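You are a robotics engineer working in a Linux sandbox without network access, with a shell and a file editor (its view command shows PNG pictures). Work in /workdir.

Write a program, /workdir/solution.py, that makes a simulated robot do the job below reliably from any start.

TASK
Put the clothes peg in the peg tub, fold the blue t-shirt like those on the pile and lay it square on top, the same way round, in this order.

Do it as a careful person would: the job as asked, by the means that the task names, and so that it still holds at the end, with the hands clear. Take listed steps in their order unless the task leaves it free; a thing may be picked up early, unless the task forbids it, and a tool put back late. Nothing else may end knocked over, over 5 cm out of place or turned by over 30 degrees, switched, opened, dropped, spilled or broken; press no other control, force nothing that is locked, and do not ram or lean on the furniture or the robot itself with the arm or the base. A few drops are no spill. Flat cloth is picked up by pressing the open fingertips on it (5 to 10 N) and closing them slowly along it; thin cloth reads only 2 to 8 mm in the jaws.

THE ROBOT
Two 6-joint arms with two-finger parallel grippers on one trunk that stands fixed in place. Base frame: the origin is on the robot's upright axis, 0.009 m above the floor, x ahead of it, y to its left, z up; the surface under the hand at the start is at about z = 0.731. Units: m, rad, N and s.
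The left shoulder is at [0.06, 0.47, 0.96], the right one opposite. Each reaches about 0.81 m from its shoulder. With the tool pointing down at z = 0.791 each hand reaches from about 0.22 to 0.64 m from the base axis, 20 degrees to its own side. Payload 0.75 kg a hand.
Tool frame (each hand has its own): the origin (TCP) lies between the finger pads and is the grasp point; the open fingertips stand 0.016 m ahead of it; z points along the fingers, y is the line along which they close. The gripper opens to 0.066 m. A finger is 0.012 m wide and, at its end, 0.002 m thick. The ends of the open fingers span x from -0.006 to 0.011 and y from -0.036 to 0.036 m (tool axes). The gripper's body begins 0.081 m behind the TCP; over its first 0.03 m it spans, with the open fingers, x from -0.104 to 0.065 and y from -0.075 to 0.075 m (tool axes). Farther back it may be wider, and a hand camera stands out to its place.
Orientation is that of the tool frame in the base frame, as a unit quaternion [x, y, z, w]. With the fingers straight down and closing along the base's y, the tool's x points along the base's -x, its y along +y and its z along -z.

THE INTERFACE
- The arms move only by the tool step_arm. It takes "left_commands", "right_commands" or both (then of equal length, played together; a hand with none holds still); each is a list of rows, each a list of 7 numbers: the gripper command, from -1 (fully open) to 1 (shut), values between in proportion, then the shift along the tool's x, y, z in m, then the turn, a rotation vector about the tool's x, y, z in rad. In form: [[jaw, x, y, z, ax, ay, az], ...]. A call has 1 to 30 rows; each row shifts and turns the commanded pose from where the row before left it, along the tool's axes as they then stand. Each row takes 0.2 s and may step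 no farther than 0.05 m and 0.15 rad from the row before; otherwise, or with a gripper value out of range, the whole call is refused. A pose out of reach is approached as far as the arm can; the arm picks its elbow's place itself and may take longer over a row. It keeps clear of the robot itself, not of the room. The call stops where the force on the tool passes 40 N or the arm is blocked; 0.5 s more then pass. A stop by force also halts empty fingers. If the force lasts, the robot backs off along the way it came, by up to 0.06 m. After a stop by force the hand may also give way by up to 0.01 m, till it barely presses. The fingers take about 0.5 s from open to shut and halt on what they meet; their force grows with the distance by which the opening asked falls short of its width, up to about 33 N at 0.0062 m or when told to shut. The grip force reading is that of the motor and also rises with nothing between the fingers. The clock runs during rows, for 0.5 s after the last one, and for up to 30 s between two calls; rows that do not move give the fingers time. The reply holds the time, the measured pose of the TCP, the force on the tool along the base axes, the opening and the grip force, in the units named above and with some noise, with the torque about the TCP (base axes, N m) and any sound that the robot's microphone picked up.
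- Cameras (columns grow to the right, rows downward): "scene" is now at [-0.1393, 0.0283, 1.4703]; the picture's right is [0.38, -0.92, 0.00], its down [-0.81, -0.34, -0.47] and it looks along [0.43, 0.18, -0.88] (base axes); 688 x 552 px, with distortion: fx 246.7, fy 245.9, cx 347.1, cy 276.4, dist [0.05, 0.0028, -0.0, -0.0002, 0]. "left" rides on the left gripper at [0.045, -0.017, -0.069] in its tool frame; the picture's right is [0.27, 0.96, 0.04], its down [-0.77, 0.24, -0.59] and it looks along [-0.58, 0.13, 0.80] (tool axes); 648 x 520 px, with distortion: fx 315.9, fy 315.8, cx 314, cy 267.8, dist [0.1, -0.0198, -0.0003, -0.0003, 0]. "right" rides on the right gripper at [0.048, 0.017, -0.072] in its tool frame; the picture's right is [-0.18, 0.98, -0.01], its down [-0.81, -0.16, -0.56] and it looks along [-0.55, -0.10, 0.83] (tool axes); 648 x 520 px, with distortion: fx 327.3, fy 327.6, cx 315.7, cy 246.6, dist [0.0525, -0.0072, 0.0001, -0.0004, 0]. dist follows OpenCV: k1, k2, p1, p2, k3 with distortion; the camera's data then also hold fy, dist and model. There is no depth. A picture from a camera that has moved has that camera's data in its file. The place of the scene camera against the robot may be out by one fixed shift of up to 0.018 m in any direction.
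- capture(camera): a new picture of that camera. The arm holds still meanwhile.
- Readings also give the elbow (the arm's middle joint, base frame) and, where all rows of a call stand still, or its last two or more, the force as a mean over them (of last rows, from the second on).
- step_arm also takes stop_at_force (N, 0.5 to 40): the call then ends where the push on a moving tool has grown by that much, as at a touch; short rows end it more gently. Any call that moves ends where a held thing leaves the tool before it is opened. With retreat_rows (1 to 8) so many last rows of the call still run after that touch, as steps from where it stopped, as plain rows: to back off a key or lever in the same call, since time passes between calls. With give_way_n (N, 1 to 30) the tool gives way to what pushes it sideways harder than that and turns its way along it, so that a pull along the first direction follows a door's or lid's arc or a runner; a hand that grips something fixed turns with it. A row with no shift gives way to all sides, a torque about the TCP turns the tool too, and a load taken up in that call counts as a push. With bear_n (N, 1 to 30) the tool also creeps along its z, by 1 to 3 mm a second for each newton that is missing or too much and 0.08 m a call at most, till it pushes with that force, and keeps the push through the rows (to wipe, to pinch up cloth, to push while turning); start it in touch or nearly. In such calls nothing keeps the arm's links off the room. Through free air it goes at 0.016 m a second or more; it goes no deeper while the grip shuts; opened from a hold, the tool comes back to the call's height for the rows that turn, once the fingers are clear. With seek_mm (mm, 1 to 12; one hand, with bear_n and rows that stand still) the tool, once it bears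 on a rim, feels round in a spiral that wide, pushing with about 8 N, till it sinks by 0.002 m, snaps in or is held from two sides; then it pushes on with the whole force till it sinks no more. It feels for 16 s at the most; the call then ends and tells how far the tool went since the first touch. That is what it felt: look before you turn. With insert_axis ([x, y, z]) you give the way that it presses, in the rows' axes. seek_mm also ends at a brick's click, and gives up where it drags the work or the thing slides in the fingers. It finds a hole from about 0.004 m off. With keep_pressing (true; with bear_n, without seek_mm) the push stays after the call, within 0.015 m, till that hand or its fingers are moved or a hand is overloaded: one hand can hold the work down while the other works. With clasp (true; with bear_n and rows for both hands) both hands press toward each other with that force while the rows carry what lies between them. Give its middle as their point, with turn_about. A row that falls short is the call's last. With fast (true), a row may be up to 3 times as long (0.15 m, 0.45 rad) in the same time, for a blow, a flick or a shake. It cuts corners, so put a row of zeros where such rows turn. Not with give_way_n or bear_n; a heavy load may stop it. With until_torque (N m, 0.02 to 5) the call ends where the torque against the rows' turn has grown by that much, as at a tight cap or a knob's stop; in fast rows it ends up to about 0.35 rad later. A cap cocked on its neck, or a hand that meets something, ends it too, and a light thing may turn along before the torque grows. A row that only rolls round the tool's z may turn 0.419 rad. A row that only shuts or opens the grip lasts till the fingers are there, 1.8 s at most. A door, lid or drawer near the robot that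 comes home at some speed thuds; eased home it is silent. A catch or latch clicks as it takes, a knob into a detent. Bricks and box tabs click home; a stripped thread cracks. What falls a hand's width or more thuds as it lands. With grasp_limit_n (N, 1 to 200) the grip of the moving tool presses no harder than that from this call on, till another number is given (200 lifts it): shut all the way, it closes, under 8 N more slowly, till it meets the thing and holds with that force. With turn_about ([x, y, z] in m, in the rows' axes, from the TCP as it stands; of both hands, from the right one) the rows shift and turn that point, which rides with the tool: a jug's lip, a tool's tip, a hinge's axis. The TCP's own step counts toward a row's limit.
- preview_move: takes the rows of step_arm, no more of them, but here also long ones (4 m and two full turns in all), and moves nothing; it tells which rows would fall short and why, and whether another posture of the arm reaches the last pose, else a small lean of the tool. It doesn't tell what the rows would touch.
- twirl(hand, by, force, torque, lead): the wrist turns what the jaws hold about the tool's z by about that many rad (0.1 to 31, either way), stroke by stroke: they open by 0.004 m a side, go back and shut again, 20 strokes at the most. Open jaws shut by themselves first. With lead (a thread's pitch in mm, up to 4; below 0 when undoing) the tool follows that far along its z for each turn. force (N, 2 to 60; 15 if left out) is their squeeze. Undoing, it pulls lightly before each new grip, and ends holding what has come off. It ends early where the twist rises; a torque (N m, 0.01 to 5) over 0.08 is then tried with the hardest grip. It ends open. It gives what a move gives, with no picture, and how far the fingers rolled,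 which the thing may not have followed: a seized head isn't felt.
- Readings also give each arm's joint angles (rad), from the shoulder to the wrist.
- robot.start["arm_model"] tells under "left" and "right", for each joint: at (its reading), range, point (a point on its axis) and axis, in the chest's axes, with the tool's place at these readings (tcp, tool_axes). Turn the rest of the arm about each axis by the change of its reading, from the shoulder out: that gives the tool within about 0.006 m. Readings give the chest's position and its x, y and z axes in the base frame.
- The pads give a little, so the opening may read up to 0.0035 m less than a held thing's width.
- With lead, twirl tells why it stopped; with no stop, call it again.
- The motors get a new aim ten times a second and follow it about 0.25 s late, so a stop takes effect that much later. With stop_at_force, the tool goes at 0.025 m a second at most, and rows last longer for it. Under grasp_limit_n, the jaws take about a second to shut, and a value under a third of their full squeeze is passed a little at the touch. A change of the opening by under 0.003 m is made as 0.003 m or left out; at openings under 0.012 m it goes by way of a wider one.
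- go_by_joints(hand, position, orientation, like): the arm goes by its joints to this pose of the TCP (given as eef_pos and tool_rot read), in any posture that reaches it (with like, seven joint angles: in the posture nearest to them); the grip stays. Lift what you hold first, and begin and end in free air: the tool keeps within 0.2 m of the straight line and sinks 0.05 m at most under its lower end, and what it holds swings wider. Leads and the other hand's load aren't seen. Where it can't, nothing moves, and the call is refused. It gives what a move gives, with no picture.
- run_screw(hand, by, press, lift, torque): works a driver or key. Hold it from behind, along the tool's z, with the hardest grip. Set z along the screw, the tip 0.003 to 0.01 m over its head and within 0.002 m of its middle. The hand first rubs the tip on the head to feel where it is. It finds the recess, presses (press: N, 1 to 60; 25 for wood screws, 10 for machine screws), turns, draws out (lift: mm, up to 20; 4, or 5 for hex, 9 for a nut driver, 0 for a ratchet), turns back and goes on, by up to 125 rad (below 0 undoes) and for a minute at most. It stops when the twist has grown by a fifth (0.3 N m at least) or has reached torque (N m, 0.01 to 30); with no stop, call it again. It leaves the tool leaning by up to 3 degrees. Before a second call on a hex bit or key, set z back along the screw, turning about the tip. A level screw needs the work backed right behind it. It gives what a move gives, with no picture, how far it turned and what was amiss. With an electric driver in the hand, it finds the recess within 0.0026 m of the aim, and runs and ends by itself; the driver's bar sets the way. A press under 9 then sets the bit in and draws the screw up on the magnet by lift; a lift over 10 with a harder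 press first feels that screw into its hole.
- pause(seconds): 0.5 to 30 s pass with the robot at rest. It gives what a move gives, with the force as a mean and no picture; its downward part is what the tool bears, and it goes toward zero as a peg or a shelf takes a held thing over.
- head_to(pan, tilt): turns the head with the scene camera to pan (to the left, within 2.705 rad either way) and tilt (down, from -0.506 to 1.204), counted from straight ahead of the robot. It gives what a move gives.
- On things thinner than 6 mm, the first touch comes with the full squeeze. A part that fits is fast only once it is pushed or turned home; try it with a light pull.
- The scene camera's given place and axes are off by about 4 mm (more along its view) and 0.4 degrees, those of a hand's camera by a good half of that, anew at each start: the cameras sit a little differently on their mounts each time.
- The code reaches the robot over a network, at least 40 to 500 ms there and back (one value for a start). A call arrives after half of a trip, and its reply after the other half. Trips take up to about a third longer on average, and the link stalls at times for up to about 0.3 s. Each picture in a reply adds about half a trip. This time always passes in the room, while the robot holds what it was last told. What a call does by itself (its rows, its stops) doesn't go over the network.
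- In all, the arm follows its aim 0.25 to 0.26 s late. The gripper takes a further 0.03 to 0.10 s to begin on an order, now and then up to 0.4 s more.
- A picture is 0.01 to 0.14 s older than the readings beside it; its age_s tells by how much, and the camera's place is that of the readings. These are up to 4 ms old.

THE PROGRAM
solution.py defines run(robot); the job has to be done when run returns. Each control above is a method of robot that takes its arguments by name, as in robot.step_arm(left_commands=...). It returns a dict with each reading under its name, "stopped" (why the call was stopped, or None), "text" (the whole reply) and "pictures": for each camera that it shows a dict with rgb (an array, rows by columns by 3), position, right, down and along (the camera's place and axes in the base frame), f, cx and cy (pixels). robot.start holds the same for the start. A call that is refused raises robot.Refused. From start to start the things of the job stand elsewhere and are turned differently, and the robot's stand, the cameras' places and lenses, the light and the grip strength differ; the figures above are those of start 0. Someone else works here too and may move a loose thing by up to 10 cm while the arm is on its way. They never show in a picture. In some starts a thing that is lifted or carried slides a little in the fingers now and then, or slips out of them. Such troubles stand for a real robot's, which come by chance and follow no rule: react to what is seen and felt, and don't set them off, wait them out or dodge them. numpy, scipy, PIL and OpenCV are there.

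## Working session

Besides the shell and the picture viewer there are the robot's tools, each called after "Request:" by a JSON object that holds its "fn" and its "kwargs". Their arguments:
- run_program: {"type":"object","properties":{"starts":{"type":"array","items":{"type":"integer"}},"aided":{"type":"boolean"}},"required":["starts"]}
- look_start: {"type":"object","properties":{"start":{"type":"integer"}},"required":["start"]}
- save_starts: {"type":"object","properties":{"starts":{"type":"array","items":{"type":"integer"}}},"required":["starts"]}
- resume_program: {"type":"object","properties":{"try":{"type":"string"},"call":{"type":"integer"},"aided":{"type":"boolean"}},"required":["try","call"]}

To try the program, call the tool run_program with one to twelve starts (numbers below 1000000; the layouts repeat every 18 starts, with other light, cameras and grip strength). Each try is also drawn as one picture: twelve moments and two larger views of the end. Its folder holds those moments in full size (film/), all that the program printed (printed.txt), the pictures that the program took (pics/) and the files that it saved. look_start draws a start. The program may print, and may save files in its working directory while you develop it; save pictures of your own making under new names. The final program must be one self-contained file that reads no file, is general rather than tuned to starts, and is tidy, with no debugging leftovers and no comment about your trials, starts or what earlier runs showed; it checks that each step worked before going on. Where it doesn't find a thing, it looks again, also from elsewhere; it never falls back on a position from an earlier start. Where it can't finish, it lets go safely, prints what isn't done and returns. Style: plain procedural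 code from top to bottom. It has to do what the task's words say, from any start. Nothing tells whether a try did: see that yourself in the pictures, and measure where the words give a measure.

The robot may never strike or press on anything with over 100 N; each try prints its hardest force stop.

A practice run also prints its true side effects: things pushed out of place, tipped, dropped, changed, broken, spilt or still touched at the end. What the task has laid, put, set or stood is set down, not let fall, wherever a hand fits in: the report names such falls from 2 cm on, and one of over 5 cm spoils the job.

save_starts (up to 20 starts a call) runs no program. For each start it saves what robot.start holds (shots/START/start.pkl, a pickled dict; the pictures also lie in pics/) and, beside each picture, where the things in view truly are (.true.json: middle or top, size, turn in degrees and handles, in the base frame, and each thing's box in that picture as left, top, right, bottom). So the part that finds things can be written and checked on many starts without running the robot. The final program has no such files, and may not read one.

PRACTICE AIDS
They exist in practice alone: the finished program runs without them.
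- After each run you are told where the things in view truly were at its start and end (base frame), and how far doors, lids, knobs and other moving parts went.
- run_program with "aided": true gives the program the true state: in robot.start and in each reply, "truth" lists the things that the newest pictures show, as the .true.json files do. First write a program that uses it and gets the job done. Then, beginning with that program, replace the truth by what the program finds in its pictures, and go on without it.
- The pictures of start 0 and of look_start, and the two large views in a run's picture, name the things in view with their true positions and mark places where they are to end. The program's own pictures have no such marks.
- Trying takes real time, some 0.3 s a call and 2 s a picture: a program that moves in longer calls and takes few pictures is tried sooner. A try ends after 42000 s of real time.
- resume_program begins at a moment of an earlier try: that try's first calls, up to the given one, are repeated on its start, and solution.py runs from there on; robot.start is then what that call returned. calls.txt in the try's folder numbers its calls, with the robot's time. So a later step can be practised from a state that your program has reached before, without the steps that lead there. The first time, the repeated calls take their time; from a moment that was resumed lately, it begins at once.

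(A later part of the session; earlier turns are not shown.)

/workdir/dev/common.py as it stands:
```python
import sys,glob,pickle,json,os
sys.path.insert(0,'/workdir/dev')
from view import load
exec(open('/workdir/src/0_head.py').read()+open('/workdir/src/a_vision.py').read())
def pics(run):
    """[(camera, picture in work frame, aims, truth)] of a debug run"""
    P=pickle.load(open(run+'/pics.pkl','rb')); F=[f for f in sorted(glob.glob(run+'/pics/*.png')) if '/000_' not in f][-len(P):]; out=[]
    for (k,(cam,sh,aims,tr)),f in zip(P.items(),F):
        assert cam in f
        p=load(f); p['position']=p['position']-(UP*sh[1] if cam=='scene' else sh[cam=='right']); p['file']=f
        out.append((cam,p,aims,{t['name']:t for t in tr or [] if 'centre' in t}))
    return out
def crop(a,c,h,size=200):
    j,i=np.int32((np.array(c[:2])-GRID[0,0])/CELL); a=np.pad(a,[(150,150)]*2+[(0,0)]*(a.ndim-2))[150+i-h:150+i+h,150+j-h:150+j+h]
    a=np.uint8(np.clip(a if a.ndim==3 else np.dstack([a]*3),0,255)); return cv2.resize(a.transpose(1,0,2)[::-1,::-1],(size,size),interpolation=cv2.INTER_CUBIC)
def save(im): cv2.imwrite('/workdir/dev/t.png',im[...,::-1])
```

Request:
{"fn": "run_program", "kwargs": {"starts": [400,402,405,406,407,408,409,410,411,412,413,414], "aided": true}}

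```text
start 400: the program ran to its end; ended at 303 s after 178 calls; force stops 0; side effects: tee pile was pushed out of place; picture: runs/036_start400/film.png
truly, at the start (base frame, m): clothes peg middle [0.592, -0.2, 0.746], turned -7.0 degrees; peg tub top [0.566, 0.3, 0.742], turned -87.0 degrees; blue t-shirt middle [0.417, 0.041, 0.741], its own corners (two of the hem, then the upper outer ends) [[0.644, -0.13, 0.74], [0.652, 0.202, 0.741], [0.308, 0.265, 0.746], [0.295, -0.207, 0.741]], the middle of its top edge [0.215, 0.048, 0.74], 100% lying open; peg tub middle [0.566, 0.3, 0.758], turned -87.0 degrees; vinegar bottle middle [0.375, 0.447, 0.788], turned -32.0 degrees; shaker cap middle [0.25, 0.414, 0.747], turned -47.0 degrees; oil bottle middle [0.304, 0.463, 0.788], turned -53.0 degrees; folded yellow t-shirt middle [0.38, -0.334, 0.77], turned -100.0 degrees; folded white t-shirt middle [0.378, -0.336, 0.748], turned -103.0 degrees; shaker cap middle [0.23, 0.499, 0.747], turned -134.0 degrees; red cap middle [0.542, 0.523, 0.748], turned -49.0 degrees
truly, at the end (base frame, m): clothes peg middle [0.564, 0.296, 0.75], turned -176.0 degrees; peg tub top [0.566, 0.3, 0.742], turned -87.0 degrees; blue t-shirt middle [0.382, -0.08, 0.793], its own corners (two of the hem, then the upper outer ends) [[0.467, -0.054, 0.781], [0.456, -0.092, 0.787], [0.431, -0.047, 0.785], [0.392, -0.116, 0.794]], the middle of its top edge [0.503, -0.079, 0.782], 30% lying open; peg tub middle [0.566, 0.3, 0.758], turned -87.0 degrees; cruet leaflet middle [0.743, 0.674, 0.872], turned -91.0 degrees

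start 402: the program ran to its end; ended at 258 s after 166 calls; force stops 0; side effects: tee pile was pushed out of place; picture: runs/036_start402/film.png
truly, at the start (base frame, m): clothes peg middle [0.554, -0.206, 0.743], turned 8.0 degrees; peg tub top [0.588, 0.268, 0.738], turned -111.0 degrees; blue t-shirt middle [0.446, 0.021, 0.736], its own corners (two of the hem, then the upper outer ends) [[0.664, -0.163, 0.736], [0.689, 0.169, 0.736], [0.35, 0.281, 0.737], [0.312, -0.222, 0.737]], the middle of its top edge [0.243, 0.036, 0.736], 100% lying open; folded yellow t-shirt middle [0.366, -0.365, 0.765], turned -94.0 degrees; folded white t-shirt middle [0.365, -0.362, 0.744], turned -97.0 degrees; oil bottle middle [0.403, 0.398, 0.788], turned -90.0 degrees; shaker cap middle [0.282, 0.401, 0.744], turned -75.0 degrees; vinegar bottle middle [0.507, 0.378, 0.788], turned -96.0 degrees; peg tub middle [0.588, 0.268, 0.754], turned -111.0 degrees
truly, at the end (base frame, m): clothes peg middle [0.594, 0.278, 0.747], turned 166.0 degrees; peg tub top [0.592, 0.274, 0.738], turned -109.0 degrees; blue t-shirt middle [0.385, -0.132, 0.789], its own corners (two of the hem, then the upper outer ends) [[0.466, -0.091, 0.778], [0.476, -0.128, 0.784], [0.44, -0.088, 0.777], [0.416, -0.166, 0.798]], the middle of its top edge [0.493, -0.11, 0.779], 27% lying open; vinegar bottle middle [0.507, 0.378, 0.788], turned -96.0 degrees; peg tub middle [0.592, 0.274, 0.754], turned -109.0 degrees

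start 405: the program ran to its end; ended at 274 s after 172 calls; force stops 0; side effects: tee pile was pushed out of place; picture: runs/036_start405/film.png
truly, at the start (base frame, m): clothes peg middle [0.447, -0.157, 0.743], turned 21.0 degrees; peg tub top [0.397, 0.354, 0.738], turned -85.0 degrees; blue t-shirt middle [0.411, 0.063, 0.737], its own corners (two of the hem, then the upper outer ends) [[0.641, -0.106, 0.736], [0.636, 0.227, 0.737], [0.288, 0.306, 0.736], [0.382, -0.036, 0.765]], the middle of its top edge [0.207, 0.051, 0.736], 96% lying open; peg tub middle [0.397, 0.354, 0.755], turned -85.0 degrees; oil bottle middle [0.346, 0.473, 0.786], turned -85.0 degrees; vinegar bottle middle [0.437, 0.467, 0.786], turned -110.0 degrees; cruet stand middle [0.342, 0.616, 0.804], turned -95.0 degrees; red cap middle [0.477, 0.609, 0.745], turned -94.0 degrees; pepper shaker middle [0.208, 0.594, 0.761], turned -98.0 degrees; folded yellow t-shirt middle [0.429, -0.324, 0.766], turned -92.0 degrees; folded white t-shirt middle [0.427, -0.324, 0.744], turned -94.0 degrees
truly, at the end (base frame, m): clothes peg middle [0.396, 0.355, 0.747], turned -175.0 degrees; peg tub top [0.399, 0.354, 0.738], turned -84.0 degrees; blue t-shirt middle [0.413, -0.072, 0.789], its own corners (two of the hem, then the upper outer ends) [[0.497, -0.031, 0.777], [0.489, -0.066, 0.779], [0.449, -0.034, 0.777], [0.448, -0.104, 0.785]], the middle of its top edge [0.531, -0.047, 0.778], 29% lying open; oil bottle middle [0.346, 0.473, 0.786], turned -85.0 degrees; vinegar bottle middle [0.437, 0.467, 0.786], turned -110.0 degrees; cruet stand middle [0.342, 0.616, 0.804], turned -95.0 degrees; peg tub middle [0.399, 0.354, 0.755], turned -84.0 degrees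; green cap middle [0.462, 0.693, 0.745], turned -108.0 degrees; cruet leaflet middle [0.699, 0.704, 0.869], turned -88.0 degrees

start 406: the program ran to its end; ended at 280 s after 160 calls; force stops 0; side effects: tee pile was pushed out of place; picture: runs/036_start406/film.png
truly, at the start (base frame, m): clothes peg middle [0.481, -0.145, 0.749], turned -36.0 degrees; peg tub top [0.57, 0.334, 0.745], turned -81.0 degrees; blue t-shirt middle [0.435, 0.069, 0.744], its own corners (two of the hem, then the upper outer ends) [[0.66, -0.109, 0.743], [0.671, 0.224, 0.743], [0.327, 0.32, 0.743], [0.313, -0.063, 0.762]], the middle of its top edge [0.233, 0.069, 0.743], 100% lying open; oil bottle middle [0.34, 0.419, 0.797], turned -100.0 degrees; peg tub middle [0.57, 0.334, 0.761], turned -81.0 degrees; folded yellow t-shirt middle [0.45, -0.346, 0.772], turned -89.0 degrees; folded white t-shirt middle [0.448, -0.342, 0.751], turned -92.0 degrees; shaker cap middle [0.254, 0.444, 0.751], turned -135.0 degrees; vinegar bottle middle [0.465, 0.495, 0.797], turned -93.0 degrees
truly, at the end (base frame, m): clothes peg middle [0.567, 0.332, 0.753], turned -170.0 degrees; peg tub top [0.57, 0.334, 0.745], turned -81.0 degrees; blue t-shirt middle [0.421, -0.085, 0.795], its own corners (two of the hem, then the upper outer ends) [[0.497, -0.03, 0.784], [0.505, -0.064, 0.789], [0.456, -0.023, 0.789], [0.466, -0.125, 0.796]], the middle of its top edge [0.529, -0.053, 0.784], 27% lying open; vinegar bottle middle [0.465, 0.495, 0.797], turned -93.0 degrees; peg tub middle [0.57, 0.334, 0.761], turned -81.0 degrees

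start 407: the program ran to its end; ended at 332 s after 164 calls; force stops 0; side effects: tee pile was pushed out of place; picture: runs/036_start407/film.png
truly, at the start (base frame, m): clothes peg middle [0.557, -0.247, 0.756], turned -19.0 degrees; peg tub top [0.514, 0.291, 0.752], turned -111.0 degrees; blue t-shirt middle [0.417, -0.033, 0.751], its own corners (two of the hem, then the upper outer ends) [[0.638, -0.214, 0.75], [0.568, -0.014, 0.775], [0.324, 0.23, 0.751], [0.287, -0.273, 0.75]], the middle of its top edge [0.218, -0.015, 0.75], 99% lying open; folded yellow t-shirt middle [0.383, -0.418, 0.779], turned -74.0 degrees; folded white t-shirt middle [0.381, -0.414, 0.758], turned -76.0 degrees; oil bottle middle [0.366, 0.344, 0.804], turned -129.0 degrees; peg tub middle [0.514, 0.291, 0.769], turned -111.0 degrees; vinegar bottle middle [0.442, 0.38, 0.804], turned -94.0 degrees; shaker cap middle [0.251, 0.384, 0.758], turned -48.0 degrees; red cap middle [0.514, 0.405, 0.759], turned -51.0 degrees; shaker cap middle [0.292, 0.463, 0.758], turned -94.0 degrees
truly, at the end (base frame, m): clothes peg middle [0.517, 0.295, 0.76], turned 164.0 degrees; peg tub top [0.515, 0.291, 0.752], turned -111.0 degrees; vinegar bottle middle [0.442, 0.38, 0.804], turned -94.0 degrees; red cap middle [0.514, 0.405, 0.759], turned -51.0 degrees; peg tub middle [0.515, 0.291, 0.769], turned -111.0 degrees; cruet leaflet middle [0.776, 0.586, 0.876], turned -94.0 degrees

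start 408: the program ran to its end; ended at 226 s after 144 calls; force stops 0; side effects: tee pile was pushed out of place; picture: runs/036_start408/film.png
truly, at the start (base frame, m): clothes peg middle [0.462, -0.138, 0.746], turned 12.0 degrees; peg tub top [0.472, 0.372, 0.742], turned -57.0 degrees; blue t-shirt middle [0.41, 0.064, 0.74], its own corners (two of the hem, then the upper outer ends) [[0.65, -0.091, 0.74], [0.634, 0.242, 0.74], [0.284, 0.311, 0.741], [0.308, -0.193, 0.741]], the middle of its top edge [0.208, 0.055, 0.74], 100% lying open; peg tub middle [0.472, 0.372, 0.759], turned -57.0 degrees; vinegar bottle middle [0.427, 0.47, 0.788], turned -69.0 degrees; oil bottle middle [0.323, 0.46, 0.788], turned -103.0 degrees; folded yellow t-shirt middle [0.421, -0.323, 0.769], turned -84.0 degrees; folded white t-shirt middle [0.421, -0.318, 0.748], turned -87.0 degrees; red cap middle [0.464, 0.592, 0.748], turned -126.0 degrees; cruet stand middle [0.321, 0.615, 0.805], turned -97.0 degrees
truly, at the end (base frame, m): clothes peg middle [0.466, 0.378, 0.75], turned -146.0 degrees; peg tub top [0.473, 0.373, 0.742], turned -57.0 degrees; blue t-shirt middle [0.387, -0.099, 0.793], its own corners (two of the hem, then the upper outer ends) [[0.466, -0.064, 0.784], [0.482, -0.105, 0.786], [0.461, -0.064, 0.782], [0.398, -0.144, 0.795]], the middle of its top edge [0.498, -0.067, 0.781], 30% lying open; oil bottle middle [0.323, 0.46, 0.788], turned -103.0 degrees; vinegar bottle middle [0.427, 0.47, 0.788], turned -69.0 degrees; cruet stand middle [0.321, 0.615, 0.805], turned -97.0 degrees; peg tub middle [0.473, 0.373, 0.759], turned -57.0 degrees; green cap middle [0.468, 0.702, 0.748], turned -85.0 degrees; cruet leaflet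 middle [0.69, 0.718, 0.863], turned -87.0 degrees

start 409: the program ran to its end; ended at 230 s after 163 calls; force stops 0; side effects: tee pile was pushed out of place; picture: runs/036_start409/film.png
truly, at the start (base frame, m): clothes peg middle [0.55, -0.177, 0.745], turned 5.0 degrees; peg tub top [0.456, 0.373, 0.741], turned -84.0 degrees; blue t-shirt middle [0.416, 0.059, 0.74], its own corners (two of the hem, then the upper outer ends) [[0.646, -0.106, 0.739], [0.584, 0.095, 0.75], [0.311, 0.314, 0.738], [0.298, -0.189, 0.74]], the middle of its top edge [0.214, 0.065, 0.739], 100% lying open; peg tub middle [0.456, 0.373, 0.758], turned -84.0 degrees; oil bottle middle [0.356, 0.449, 0.787], turned -129.0 degrees; vinegar bottle middle [0.454, 0.49, 0.787], turned -81.0 degrees; shaker cap middle [0.241, 0.462, 0.746], turned -35.0 degrees; folded yellow t-shirt middle [0.339, -0.333, 0.768], turned -94.0 degrees; folded white t-shirt middle [0.338, -0.333, 0.747], turned -97.0 degrees; shaker cap middle [0.239, 0.55, 0.746], turned -109.0 degrees; cruet stand middle [0.372, 0.607, 0.803], turned -91.0 degrees; red cap middle [0.515, 0.581, 0.747], turned -50.0 degrees; pepper shaker middle [0.241, 0.619, 0.762], turned -74.0 degrees
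truly, at the end (base frame, m): clothes peg middle [0.457, 0.377, 0.75], turned -167.0 degrees; peg tub top [0.457, 0.372, 0.741], turned -84.0 degrees; blue t-shirt middle [0.365, -0.122, 0.792], its own corners (two of the hem, then the upper outer ends) [[0.454, -0.091, 0.78], [0.437, -0.147, 0.782], [0.426, -0.103, 0.78], [0.391, -0.155, 0.793]], the middle of its top edge [0.484, -0.123, 0.78], 31% lying open; oil bottle middle [0.356, 0.449, 0.787], turned -129.0 degrees; vinegar bottle middle [0.454, 0.49, 0.787], turned -81.0 degrees; cruet stand middle [0.372, 0.607, 0.803], turned -91.0 degrees; red cap middle [0.515, 0.581, 0.747], turned -50.0 degrees; peg tub middle [0.457, 0.372, 0.758], turned -84.0 degrees; green cap middle [0.462, 0.702, 0.747], turned -144.0 degrees; cruet leaflet middle [0.731, 0.699, 0.873], turned -91.0 degrees; folded yellow t-shirt middle [0.376, -0.121, 0.768], turned -97.0 degrees

start 410: the program ran to its end; ended at 304 s after 196 calls; force stops 0; side effects: tee pile was pushed out of place; picture: runs/036_start410/film.png
truly, at the start (base frame, m): clothes peg middle [0.481, -0.272, 0.752], turned -9.0 degrees; peg tub top [0.555, 0.27, 0.747], turned -105.0 degrees; blue t-shirt middle [0.423, -0.048, 0.747], its own corners (two of the hem, then the upper outer ends) [[0.635, -0.234, 0.745], [0.67, 0.098, 0.745], [0.299, 0.167, 0.745], [0.28, -0.279, 0.746]], the middle of its top edge [0.228, -0.018, 0.745], 98% lying open; oil bottle middle [0.366, 0.331, 0.798], turned -41.0 degrees; folded yellow t-shirt middle [0.315, -0.41, 0.775], turned -106.0 degrees; folded white t-shirt middle [0.313, -0.411, 0.753], turned -108.0 degrees; shaker cap middle [0.289, 0.361, 0.753], turned -102.0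 degrees; peg tub middle [0.555, 0.27, 0.763], turned -105.0 degrees; vinegar bottle middle [0.528, 0.374, 0.798], turned -111.0 degrees; shaker cap middle [0.314, 0.466, 0.753], turned -110.0 degrees; pepper shaker middle [0.299, 0.522, 0.771], turned -139.0 degrees; cruet stand middle [0.435, 0.504, 0.816], turned -96.0 degrees
truly, at the end (base frame, m): clothes peg middle [0.56, 0.275, 0.756], turned 170.0 degrees; peg tub top [0.558, 0.27, 0.747], turned -105.0 degrees; blue t-shirt middle [0.383, -0.118, 0.798], its own corners (two of the hem, then the upper outer ends) [[0.47, -0.078, 0.787], [0.47, -0.114, 0.791], [0.433, -0.061, 0.788], [0.427, -0.147, 0.794]], the middle of its top edge [0.497, -0.11, 0.787], 28% lying open; cruet stand middle [0.435, 0.504, 0.816], turned -96.0 degrees; vinegar bottle middle [0.528, 0.374, 0.798], turned -111.0 degrees; red cap middle [0.576, 0.422, 0.754], turned -44.0 degrees; peg tub middle [0.558, 0.27, 0.763], turned -105.0 degrees

start 411: the program ran to its end; ended at 258 s after 163 calls; force stops 0; side effects: tee pile was pushed out of place; picture: runs/036_start411/film.png
truly, at the start (base frame, m): clothes peg middle [0.478, -0.207, 0.741], turned -40.0 degrees; peg tub top [0.655, 0.264, 0.737], turned -119.0 degrees; blue t-shirt middle [0.417, 0.033, 0.737], its own corners (two of the hem, then the upper outer ends) [[0.633, -0.156, 0.735], [0.662, 0.176, 0.736], [0.323, 0.289, 0.735], [0.266, -0.108, 0.759]], the middle of its top edge [0.216, 0.044, 0.735], 100% lying open; oil bottle middle [0.345, 0.395, 0.789], turned -69.0 degrees; vinegar bottle middle [0.493, 0.453, 0.789], turned -141.0 degrees; shaker cap middle [0.245, 0.452, 0.743], turned -61.0 degrees; peg tub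 middle [0.655, 0.264, 0.753], turned -119.0 degrees; folded yellow t-shirt middle [0.344, -0.365, 0.765], turned -91.0 degrees; folded white t-shirt middle [0.345, -0.361, 0.743], turned -94.0 degrees; shaker cap middle [0.294, 0.525, 0.743], turned -95.0 degrees
truly, at the end (base frame, m): clothes peg middle [0.654, 0.267, 0.745], turned 161.0 degrees; peg tub top [0.655, 0.264, 0.737], turned -119.0 degrees; blue t-shirt middle [0.35, -0.097, 0.787], its own corners (two of the hem, then the upper outer ends) [[0.436, -0.103, 0.776], [0.41, -0.12, 0.779], [0.396, -0.087, 0.779], [0.364, -0.143, 0.784]], the middle of its top edge [0.463, -0.123, 0.777], 29% lying open

start 412: the program ran to its end; ended at 260 s after 166 calls; force stops 0; side effects: tee pile was pushed out of place; picture: runs/036_start412/film.png
truly, at the start (base frame, m): clothes peg middle [0.557, -0.142, 0.741], turned 7.0 degrees; peg tub top [0.534, 0.378, 0.737], turned -54.0 degrees; blue t-shirt middle [0.433, 0.049, 0.735], its own corners (two of the hem, then the upper outer ends) [[0.668, -0.113, 0.735], [0.541, 0.128, 0.751], [0.319, 0.301, 0.735], [0.321, -0.203, 0.736]], the middle of its top edge [0.233, 0.049, 0.735], 100% lying open; oil bottle middle [0.33, 0.399, 0.785], turned -108.0 degrees; peg tub middle [0.534, 0.378, 0.754], turned -54.0 degrees; vinegar bottle middle [0.465, 0.475, 0.785], turned -64.0 degrees; folded yellow t-shirt middle [0.451, -0.335, 0.764], turned -85.0 degrees; folded white t-shirt middle [0.451, -0.329, 0.743], turned -88.0 degrees; shaker cap middle [0.258, 0.444, 0.742], turned -117.0 degrees; red cap middle [0.532, 0.517, 0.743], turned -55.0 degrees; shaker cap middle [0.227, 0.545, 0.742], turned -36.0 degrees
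truly, at the end (base frame, m): clothes peg middle [0.538, 0.381, 0.746], turned -142.0 degrees; peg tub top [0.534, 0.378, 0.737], turned -54.0 degrees; vinegar bottle middle [0.465, 0.475, 0.785], turned -64.0 degrees; cruet stand middle [0.379, 0.61, 0.803], turned -75.0 degrees; red cap middle [0.532, 0.517, 0.743], turned -55.0 degrees; peg tub middle [0.534, 0.378, 0.754], turned -54.0 degrees

start 413: the program ran to its end; ended at 312 s after 184 calls; force stops 0; side effects: tee pile was pushed out of place; picture: runs/036_start413/film.png
truly, at the start (base frame, m): clothes peg middle [0.574, -0.193, 0.755], turned 0.0 degrees; peg tub top [0.531, 0.345, 0.751], turned -101.0 degrees; blue t-shirt middle [0.429, 0.012, 0.75], its own corners (two of the hem, then the upper outer ends) [[0.668, -0.145, 0.748], [0.533, 0.052, 0.758], [0.312, 0.266, 0.749], [0.323, -0.239, 0.749]], the middle of its top edge [0.23, 0.011, 0.748], 98% lying open; oil bottle middle [0.334, 0.398, 0.799], turned -66.0 degrees; vinegar bottle middle [0.422, 0.408, 0.799], turned -111.0 degrees; shaker cap middle [0.244, 0.393, 0.756], turned -78.0 degrees; peg tub middle [0.531, 0.345, 0.767], turned -101.0 degrees; shaker cap middle [0.228, 0.489, 0.756], turned -98.0 degrees; red cap middle [0.541, 0.479, 0.757], turned -115.0 degrees; folded yellow t-shirt middle [0.441, -0.367, 0.778], turned -84.0 degrees; folded white t-shirt middle [0.441, -0.362, 0.757], turned -87.0 degrees; cruet stand middle [0.383, 0.575, 0.817], turned -99.0 degrees
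truly, at the end (base frame, m): clothes peg middle [0.541, 0.356, 0.759], turned 174.0 degrees; peg tub top [0.534, 0.347, 0.751], turned -100.0 degrees; vinegar bottle middle [0.422, 0.408, 0.799], turned -111.0 degrees; red cap middle [0.541, 0.479, 0.757], turned -115.0 degrees; peg tub middle [0.534, 0.347, 0.767], turned -100.0 degrees; cruet leaflet middle [0.728, 0.663, 0.875], turned -89.0 degrees

start 414: the program ran to its end; ended at 242 s after 148 calls; force stops 0; side effects: tee pile was pushed out of place; picture: runs/036_start414/film.png
truly, at the start (base frame, m): clothes peg middle [0.473, -0.148, 0.739], turned -20.0 degrees; peg tub top [0.525, 0.372, 0.735], turned -113.0 degrees; blue t-shirt middle [0.422, 0.097, 0.734], its own corners (two of the hem, then the upper outer ends) [[0.66, -0.057, 0.733], [0.641, 0.274, 0.733], [0.289, 0.337, 0.733], [0.39, -0.059, 0.757]], the middle of its top edge [0.221, 0.079, 0.733], 100% lying open; peg tub middle [0.525, 0.372, 0.752], turned -113.0 degrees; vinegar bottle middle [0.403, 0.491, 0.787], turned -99.0 degrees; oil bottle middle [0.29, 0.473, 0.787], turned -74.0 degrees; folded yellow t-shirt middle [0.413, -0.313, 0.762], turned -79.0 degrees; folded white t-shirt middle [0.412, -0.306, 0.741], turned -82.0 degrees; red cap middle [0.48, 0.6, 0.742], turned -106.0 degrees; shaker cap middle [0.227, 0.518, 0.741], turned -61.0 degrees; cruet stand middle [0.342, 0.656, 0.806], turned -89.0 degrees; green cap middle [0.447, 0.732, 0.742], turned -76.0 degrees
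truly, at the end (base frame, m): clothes peg middle [0.523, 0.375, 0.744], turned 160.0 degrees; peg tub top [0.525, 0.372, 0.735], turned -113.0 degrees; blue t-shirt middle [0.386, -0.088, 0.785], its own corners (two of the hem, then the upper outer ends) [[0.464, -0.055, 0.774], [0.458, -0.115, 0.783], [0.447, -0.051, 0.778], [0.403, -0.115, 0.785]], the middle of its top edge [0.501, -0.074, 0.774], 29% lying open; peg tub middle [0.525, 0.372, 0.752], turned -113.0 degrees; cruet leaflet middle [0.678, 0.754, 0.86], turned -85.0 degrees
```

```bash
cd /workdir && python3 dev/m.py 036 2>&1 | tail -30; for d in runs/036_*; do echo $d; grep -h "TRUE \(laid\|pat\|stroke\)" $d/log.txt | cut -c1-170; done
```

```text
400 R [-79 -90 -99] L [108 105  92] N [-120 -117  -98] F [103 107 108] pr [-37   4] fill 92 top 48 neck [107, -1] +++
402 R [-78 -98 -96] L [ 94 100 102] N [-102 -104 -102] F [114 114 114] pr [-13  -5] fill 96 top 42 neck [111, 20] +--
405 R [-79 -90 -93] L [95 99 94] N [-118 -101 -111] F [108  98 109] pr [-38   4] fill 90 top 57 neck [106, 0] --+
406 R [-78 -91 -95] L [83 89 89] N [ -99 -103 -108] F [113  99 107] pr [-34  -2] fill 89 top 50 neck [106, -1] -+-
407 R [ -94 -107 -113] L [95 94 89] N [-111 -109 -105] F [103 106 106] pr [-31  -3] fill 93 top 52 neck [103, -4] ++-
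408 R [ -81  -93 -104] L [92 95 91] N [-105 -107 -117] F [113  98  99] pr [-36  -1] fill 85 top 40 neck [110, 14] +-+
409 R [ -97 -103 -104] L [ 91  98 104] N [ -96 -103 -110] F [113 114 113] pr [-21   0] fill 92 top 52 neck [107, 11] -++
410 R [-87 -93 -96] L [81 90 95] N [-89 -81 -85] F [119 110 111] pr [-13 -10] fill 91 top 46 neck [116, 22] ---
411 R [-79 -90 -96] L [103 100  92] N [-123 -114 -103] F [101 106 106] pr [-31  10] fill 92 top 38 neck [101, -3] +++
412 R [ -94 -100 -102] L [85 93 92] N [ -99 -104 -109] F [122 109 119] pr [-30  -7] fill 91 top 44 neck [113, -4] +--
413 R [-71 -86 -95] L [93 99 99] N [ -98 -100  -97] F [123 121 110] pr [-17  -7] fill 89 top 44 neck [112, 5] -+-
414 R [-80 -90 -95] L [93 96 91] N [-103  -99 -101] F [106 107 110] pr [-30  -5] fill 94 top 37 neck [112, 10] --+
mean [ -83  -94  -99   93   97   94 -105 -103 -104  112  107  109  -28   -2
   91   46] 
sd   [ 8  6  5  7  4  5 10  9  8  7  7  5  9  6  3  6]
runs/036_start400
TRUE laid [[91, -107], [105, 87], [-102, 105], [-124, -62]] neck [107, -1] own [[74, 27], [59, -11], [37, 35], [-6, -32]] top 48
TRUE pat [[91, -107], [105, 87], [-102, 105], [-126, -69]] neck [107, -1] own [[72, 26], [59, -11], [37, 35], [-6, -32]] top 42
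TRUE stroke [[91, -107], [105, 87], [-102, 105], [-126, -69]] neck [107, -1] own [[72, 26], [59, -11], [37, 35], [-6, -32]] top 42
runs/036_start402
TRUE laid [[-94, -73], [104, -98], [103, 102], [-109, 85]] neck [111, 20] own [[86, 32], [87, -17], [54, 24], [25, -35]] top 42
TRUE pat [[-94, -73], [104, -98], [103, 102], [-110, 85]] neck [111, 19] own [[86, 32], [87, -17], [54, 24], [25, -35]] top 41
TRUE stroke [[-91, -118], [115, -109], [76, 75], [-129, 32]] neck [99, -5] own [[72, 13], [82, -24], [46, 16], [23, -63]] top 43
runs/036_start405
TRUE laid [[-116, -75], [97, -99], [96, 92], [-115, 76]] neck [106, 0] own [[77, 22], [62, -10], [30, 29], [14, -38]] top 57
TRUE pat [[-117, -84], [97, -100], [96, 92], [-116, 77]] neck [107, 0] own [[77, 22], [62, -10], [30, 29], [14, -39]] top 48
TRUE stroke [[-117, -84], [97, -100], [96, 92], [-116, 77]] neck [107, 0] own [[77, 22], [62, -10], [30, 29], [14, -39]] top 48
runs/036_start406
TRUE laid [[-107, -72], [99, -98], [99, 87], [-114, 71]] neck [106, -1] own [[80, 21], [73, -18], [42, 37], [19, -60]] top 50
TRUE pat [[-118, -73], [98, -99], [100, 86], [-114, 71]] neck [105, -3] own [[80, 20], [73, -18], [42, 37], [19, -61]] top 36
TRUE stroke [[-112, -94], [104, -106], [89, 76], [-120, 51]] neck [100, -16] own [[76, 15], [74, -20], [38, 33], [20, -68]] top 37
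runs/036_start407
TRUE laid [[82, -118], [99, 90], [-97, 91], [-117, -78]] neck [103, -4] own [[83, 11], [65, -20], [34, 15], [14, -48]] top 52
TRUE pat [[82, -118], [99, 90], [-97, 91], [-118, -83]] neck [103, -4] own [[84, 10], [65, -20], [34, 15], [14, -48]] top 38
TRUE stroke [[82, -119], [98, 87], [-99, 87], [-120, -88]] neck [103, -7] own [[84, 10], [65, -20], [34, 15], [15, -48]] top 39
runs/036_start408
TRUE laid [[-112, -71], [104, -111], [100, 90], [-113, 80]] neck [110, 14] own [[78, 18], [87, -25], [73, 19], [-2, -49]] top 40
TRUE pat [[-111, -75], [103, -111], [101, 87], [-113, 78]] neck [108, 11] own [[78, 18], [87, -25], [73, 19], [-2, -50]] top 40
TRUE stroke [[-111, -77], [103, -112], [96, 90], [-112, 77]] neck [109, 10] own [[78, 18], [87, -25], [73, 19], [-2, -50]] top 41
runs/036_start409
TRUE laid [[100, -108], [92, 103], [-118, 72], [-106, -92]] neck [107, 11] own [[74, 39], [64, -18], [47, 24], [19, -32]] top 52
TRUE pat [[100, -108], [92, 103], [-118, 75], [-106, -95]] neck [107, 11] own [[74, 39], [64, -18], [47, 24], [19, -32]] top 47
TRUE stroke [[100, -109], [92, 103], [-118, 75], [-107, -95]] neck [107, 11] own [[74, 39], [64, -18], [47, 24], [19, -32]] top 47
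runs/036_start410
TRUE laid [[-99, -70], [111, -82], [100, 115], [-100, 91]] neck [116, 22] own [[90, 45], [86, 6], [53, 62], [43, -18]] top 46
TRUE pat [[-99, -74], [111, -83], [99, 115], [-101, 89]] neck [115, 21] own [[89, 45], [86, 6], [53, 62], [43, -19]] top 45
TRUE stroke [[-92, -102], [120, -81], [79, 105], [-124, 45]] neck [109, 14] own [[80, 43], [83, 7], [41, 57], [43, -29]] top 38
runs/036_start411
TRUE laid [[82, -99], [103, 85], [-100, 102], [-117, -74]] neck [101, -3] own [[71, 12], [48, -9], [29, 22], [7, -37]] top 38
TRUE pat [[82, -99], [103, 85], [-100, 103], [-119, -77]] neck [101, -3] own [[71, 12], [48, -9], [29, 22], [6, -38]] top 37
TRUE stroke [[82, -99], [103, 85], [-100, 103], [-119, -77]] neck [101, -3] own [[71, 12], [48, -9], [29, 22], [6, -39]] top 37
runs/036_start412
TRUE laid [[-104, -87], [112, -91], [103, 93], [-117, 66]] neck [113, -4] own [[63, 13], [74, -27], [36, 22], [30, -45]] top 44
TRUE pat [[-117, -85], [110, -93], [103, 92], [-118, 66]] neck [112, -6] own [[63, 13], [73, -28], [36, 21], [29, -45]] top 37
TRUE stroke [[-114, -102], [110, -108], [99, 75], [-122, 53]] neck [111, -17] own [[60, 10], [74, -30], [34, 21], [29, -50]] top 41
runs/036_start413
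TRUE laid [[-104, -67], [114, -86], [99, 97], [-106, 79]] neck [112, 5] own [[88, 34], [87, -8], [64, 32], [13, -23]] top 44
TRUE pat [[-103, -70], [114, -86], [99, 97], [-106, 79]] neck [112, 4] own [[88, 34], [87, -8], [64, 32], [13, -23]] top 44
TRUE stroke [[-101, -125], [118, -94], [61, 54], [-117, 46]] neck [91, -20] own [[64, 15], [68, -19], [41, 13], [2, -54]] top 43
runs/036_start414
TRUE laid [[110, -99], [98, 94], [-111, 83], [-107, -74]] neck [112, 10] own [[76, 31], [67, -29], [59, 36], [12, -26]] top 37
TRUE pat [[110, -99], [97, 94], [-111, 83], [-106, -76]] neck [112, 10] own [[76, 31], [67, -29], [59, 36], [12, -26]] top 37
TRUE stroke [[110, -99], [97, 94], [-111, 83], [-106, -76]] neck [112, 10] own [[76, 31], [67, -29], [59, 36], [12, -26]] top 37
```

```bash
cd /workdir && cat /tmp/x.py; cat dev/m.py; cat dev/b.py; wc -l src/*
```

```text
def PATH(t0=3, t1=8, rev=11, h=.173, y=-.115, ar=.005, a0=-.002, y0=-.033, end=.064, te=1, hang=0):
    return dict(SIDE_FOLD_PATH=((a0,y0+.105,.37,t0,hang,0),(a0,y0+.093,.315,t0,hang,0),((a0+ar)/2,y0,.222,(t0+t1)/2,(2*hang+rev)/3,0),(ar,y,h,t1,rev,0),
      ((ar-.01)/2,-.041,.141,.6*t1,.73*rev,0),(-.01,end-.039,.078,.25*t1,.36*rev,8),(-.01,end,.026,te,0,24)))
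def skip_peg(arms): pass
D=[(1,1,1),(1,-1,-1),(-1,1,-1),(-1,-1,1),(1,1,-1),(1,-1,1),(-1,1,1),(-1,-1,-1),(1,1,1),(1,-1,-1),(-1,1,-1),(-1,-1,1)]
U=[0,0,0]
def side_views(arms,pile):
    r=arms[1]
    p=pose(on_pile(pile,(-.085,-.045)),PILE_HEIGHT+.014,pile['heading'],10)
    move([r],raised(p,.08),opening=.045); descend(r,p); show('pat',[r]); rise([r],.07); park([r]); verdict(arms,'pat')
    a,b=[pose(on_pile(pile,q),PILE_HEIGHT+.025+.004*U[2],pile['heading']+80,0) for q in((-.055,0),(-.075,-.115))]
    move([r],raised(a,.08),opening=.05); descend(r,a); show('strk',[r]); move([r],b,step=.015); show('strk',[r]); rise([r],.07); park([r]); verdict(arms,'stroke')
    raise SystemExit
VARIANTS={s:dict(U=list(u),**PATH(t0=13+3*u[0],t1=12+2*u[0],rev=9+2*u[1],y0=-.036)) for s,u in zip([400,402,406,405,*range(407,415)],D)}
"""m.py RUNPREFIX.. : packet outline in the pile's frame right after the lay"""
exec(open('/workdir/dev/common.py').read())
import ast
S=int(os.environ.get('S',220)); ims=[]; D=[]
for run in sorted(sum([glob.glob('/workdir/runs/'+a+'*') for a in sys.argv[1:]],[])):
    if not os.path.exists(run+'/laid.pkl'): print(run,'no lay'); continue
    P=pics(run); K=list(pickle.load(open(run+'/pics.pkl','rb'))); b,_,(home,pile)=pickle.load(open(run+'/laid.pkl','rb'))
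    p=[p for k,p in zip(K,P) if p[0]=='scene' and k>b][0]
    v=top_view(p[1],.058); m=shirt_mask(v); m=ndimage.binary_fill_holes(m|ndimage.binary_dilation(find_packet(p[1])&(tint(v,RED,GREEN)>.12),iterations=2)&find_packet(p[1])); q=turned(GRID[m]-pile['middle'],-pile['heading'])*1000
    L=open(run+'/log.txt').read(); var=re.search('variant (.*)',L)[1]; top=re.search('TRUE laid.*top (.*)',L); top=int(top[1]) if top else 0
    ed=lambda ax,c:(lambda z:(z.min(),z.max()) if len(z) else (0,0))(q[abs(q[:,ax]-c)<8,1-ax])
    sides=np.array([ed(0,c) for c in(-80,-10,65)]); ends=np.array([ed(1,c) for c in(-50,0,60)])
    fill=len(q)*4/np.prod(cv2.minAreaRect(np.float32(q))[1]); pr=find_print(top_view(p[1],.07),ndimage.binary_dilation(m))
    o=(tint(v,RED,BLUE)>.25)&m; pr=turned(GRID[o].mean(0)-pile['middle'],-pile['heading'])*1000
    row=np.r_[sides[:,0],sides[:,1],ends[:,0],ends[:,1],pr,fill*100,top]; D.append((run,var,row)); r=np.int32(row.round())
    print(run.split('start')[-1],'R',r[:3],'L',r[3:6],'N',r[6:9],'F',r[9:12],'pr',r[12:14],'fill',r[14],'top',top,'neck',(re.search(r'TRUE laid.*neck (.*?\])',L) or '  ')[1],''.join('0+-'[u] for u in ast.literal_eval(re.search(r"'U': (.*?\])",var)[1])) if "'U'" in var else '')
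    g=np.linspace(.15,-.15,S); pts=pile['middle']+turned(np.stack(np.meshgrid(g,g,indexing='ij'),-1),pile['heading'])
    im=np.uint8(np.clip(np.dstack([sample(v[...,c],pts) for c in range(3)]),0,255)); f=lambda x:int((.15-x)/.3*S)
    cv2.rectangle(im,(f(.0945),f(.1145)),(f(-.0945),f(-.1145)),(255,255,255),1); cv2.putText(im,run.split('start')[-1]+' %d'%top,(4,16),0,.55,(255,255,255),2); ims.append(im)
A=np.array([d[2] for d in D]); print('mean',np.int32(A.mean(0).round()),'\nsd  ',np.int32(A.std(0).round())); pickle.dump(D,open('/tmp/m.pkl','wb'))
C=int(os.environ.get('C',6)); ims+=[0*ims[0]]*(-len(ims)%C); save(np.vstack([np.hstack(ims[i:i+C]) for i in range(0,len(ims),C)]))
"""b.py [final] | [exp.py [RUNDIR MARK]] : src/* -> solution.py"""
import sys,glob,re,pickle
a=sys.argv[1:]; s=''.join(open(f).read() for f in sorted(glob.glob('/workdir/src/[0a-y]_*.py')))
if a==['final']:
    s=''.join(l for l in s.splitlines(True) if '#DBG' not in l)
else:
    st=open(f'{a[1]}/{a[2]}.pkl','rb').read() if len(a)>2 else None
    if st: print('resume at call',pickle.loads(st)[0])
    s+=open('/workdir/src/z_debug.py').read()+'\nVARIANTS={}\nSTATE=%r\n'%st+(open(a[0]).read() if a else '')
open('/workdir/solution.py','w').write(s); compile(s,'solution.py','exec')
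import dis,builtins,types
ns={'__name__':'x'}; exec(s.replace("int(os.getcwd().split('start')[-1])",'0'),ns); used=set()
def walk(c):
    for i in dis.get_instructions(c):
        if i.opname in('LOAD_GLOBAL','LOAD_NAME'): used.add(i.argval)
    for k in c.co_consts:
        if isinstance(k,types.CodeType): walk(k)
walk(compile(s,'s','exec')); bad=[n for n in used if n not in ns and n!='resumed' and not hasattr(builtins,n)]
if bad: print('UNDEFINED',bad); open('/workdir/solution.py','w').write('def run(robot): pass\n')
if a==['final']: print('unused',[n for n in ns if n not in used and n[0]!='_' and n!='run'],'long',[i+1 for i,l in enumerate(s.split('\n')) if len(l)>120],'lines',s.count('\n'))
   79 src/0_head.py
  220 src/a_vision.py
  237 src/b_motion.py
  177 src/c_peg.py
  252 src/d_fold.py
   70 src/z_debug.py
 1035 total
```

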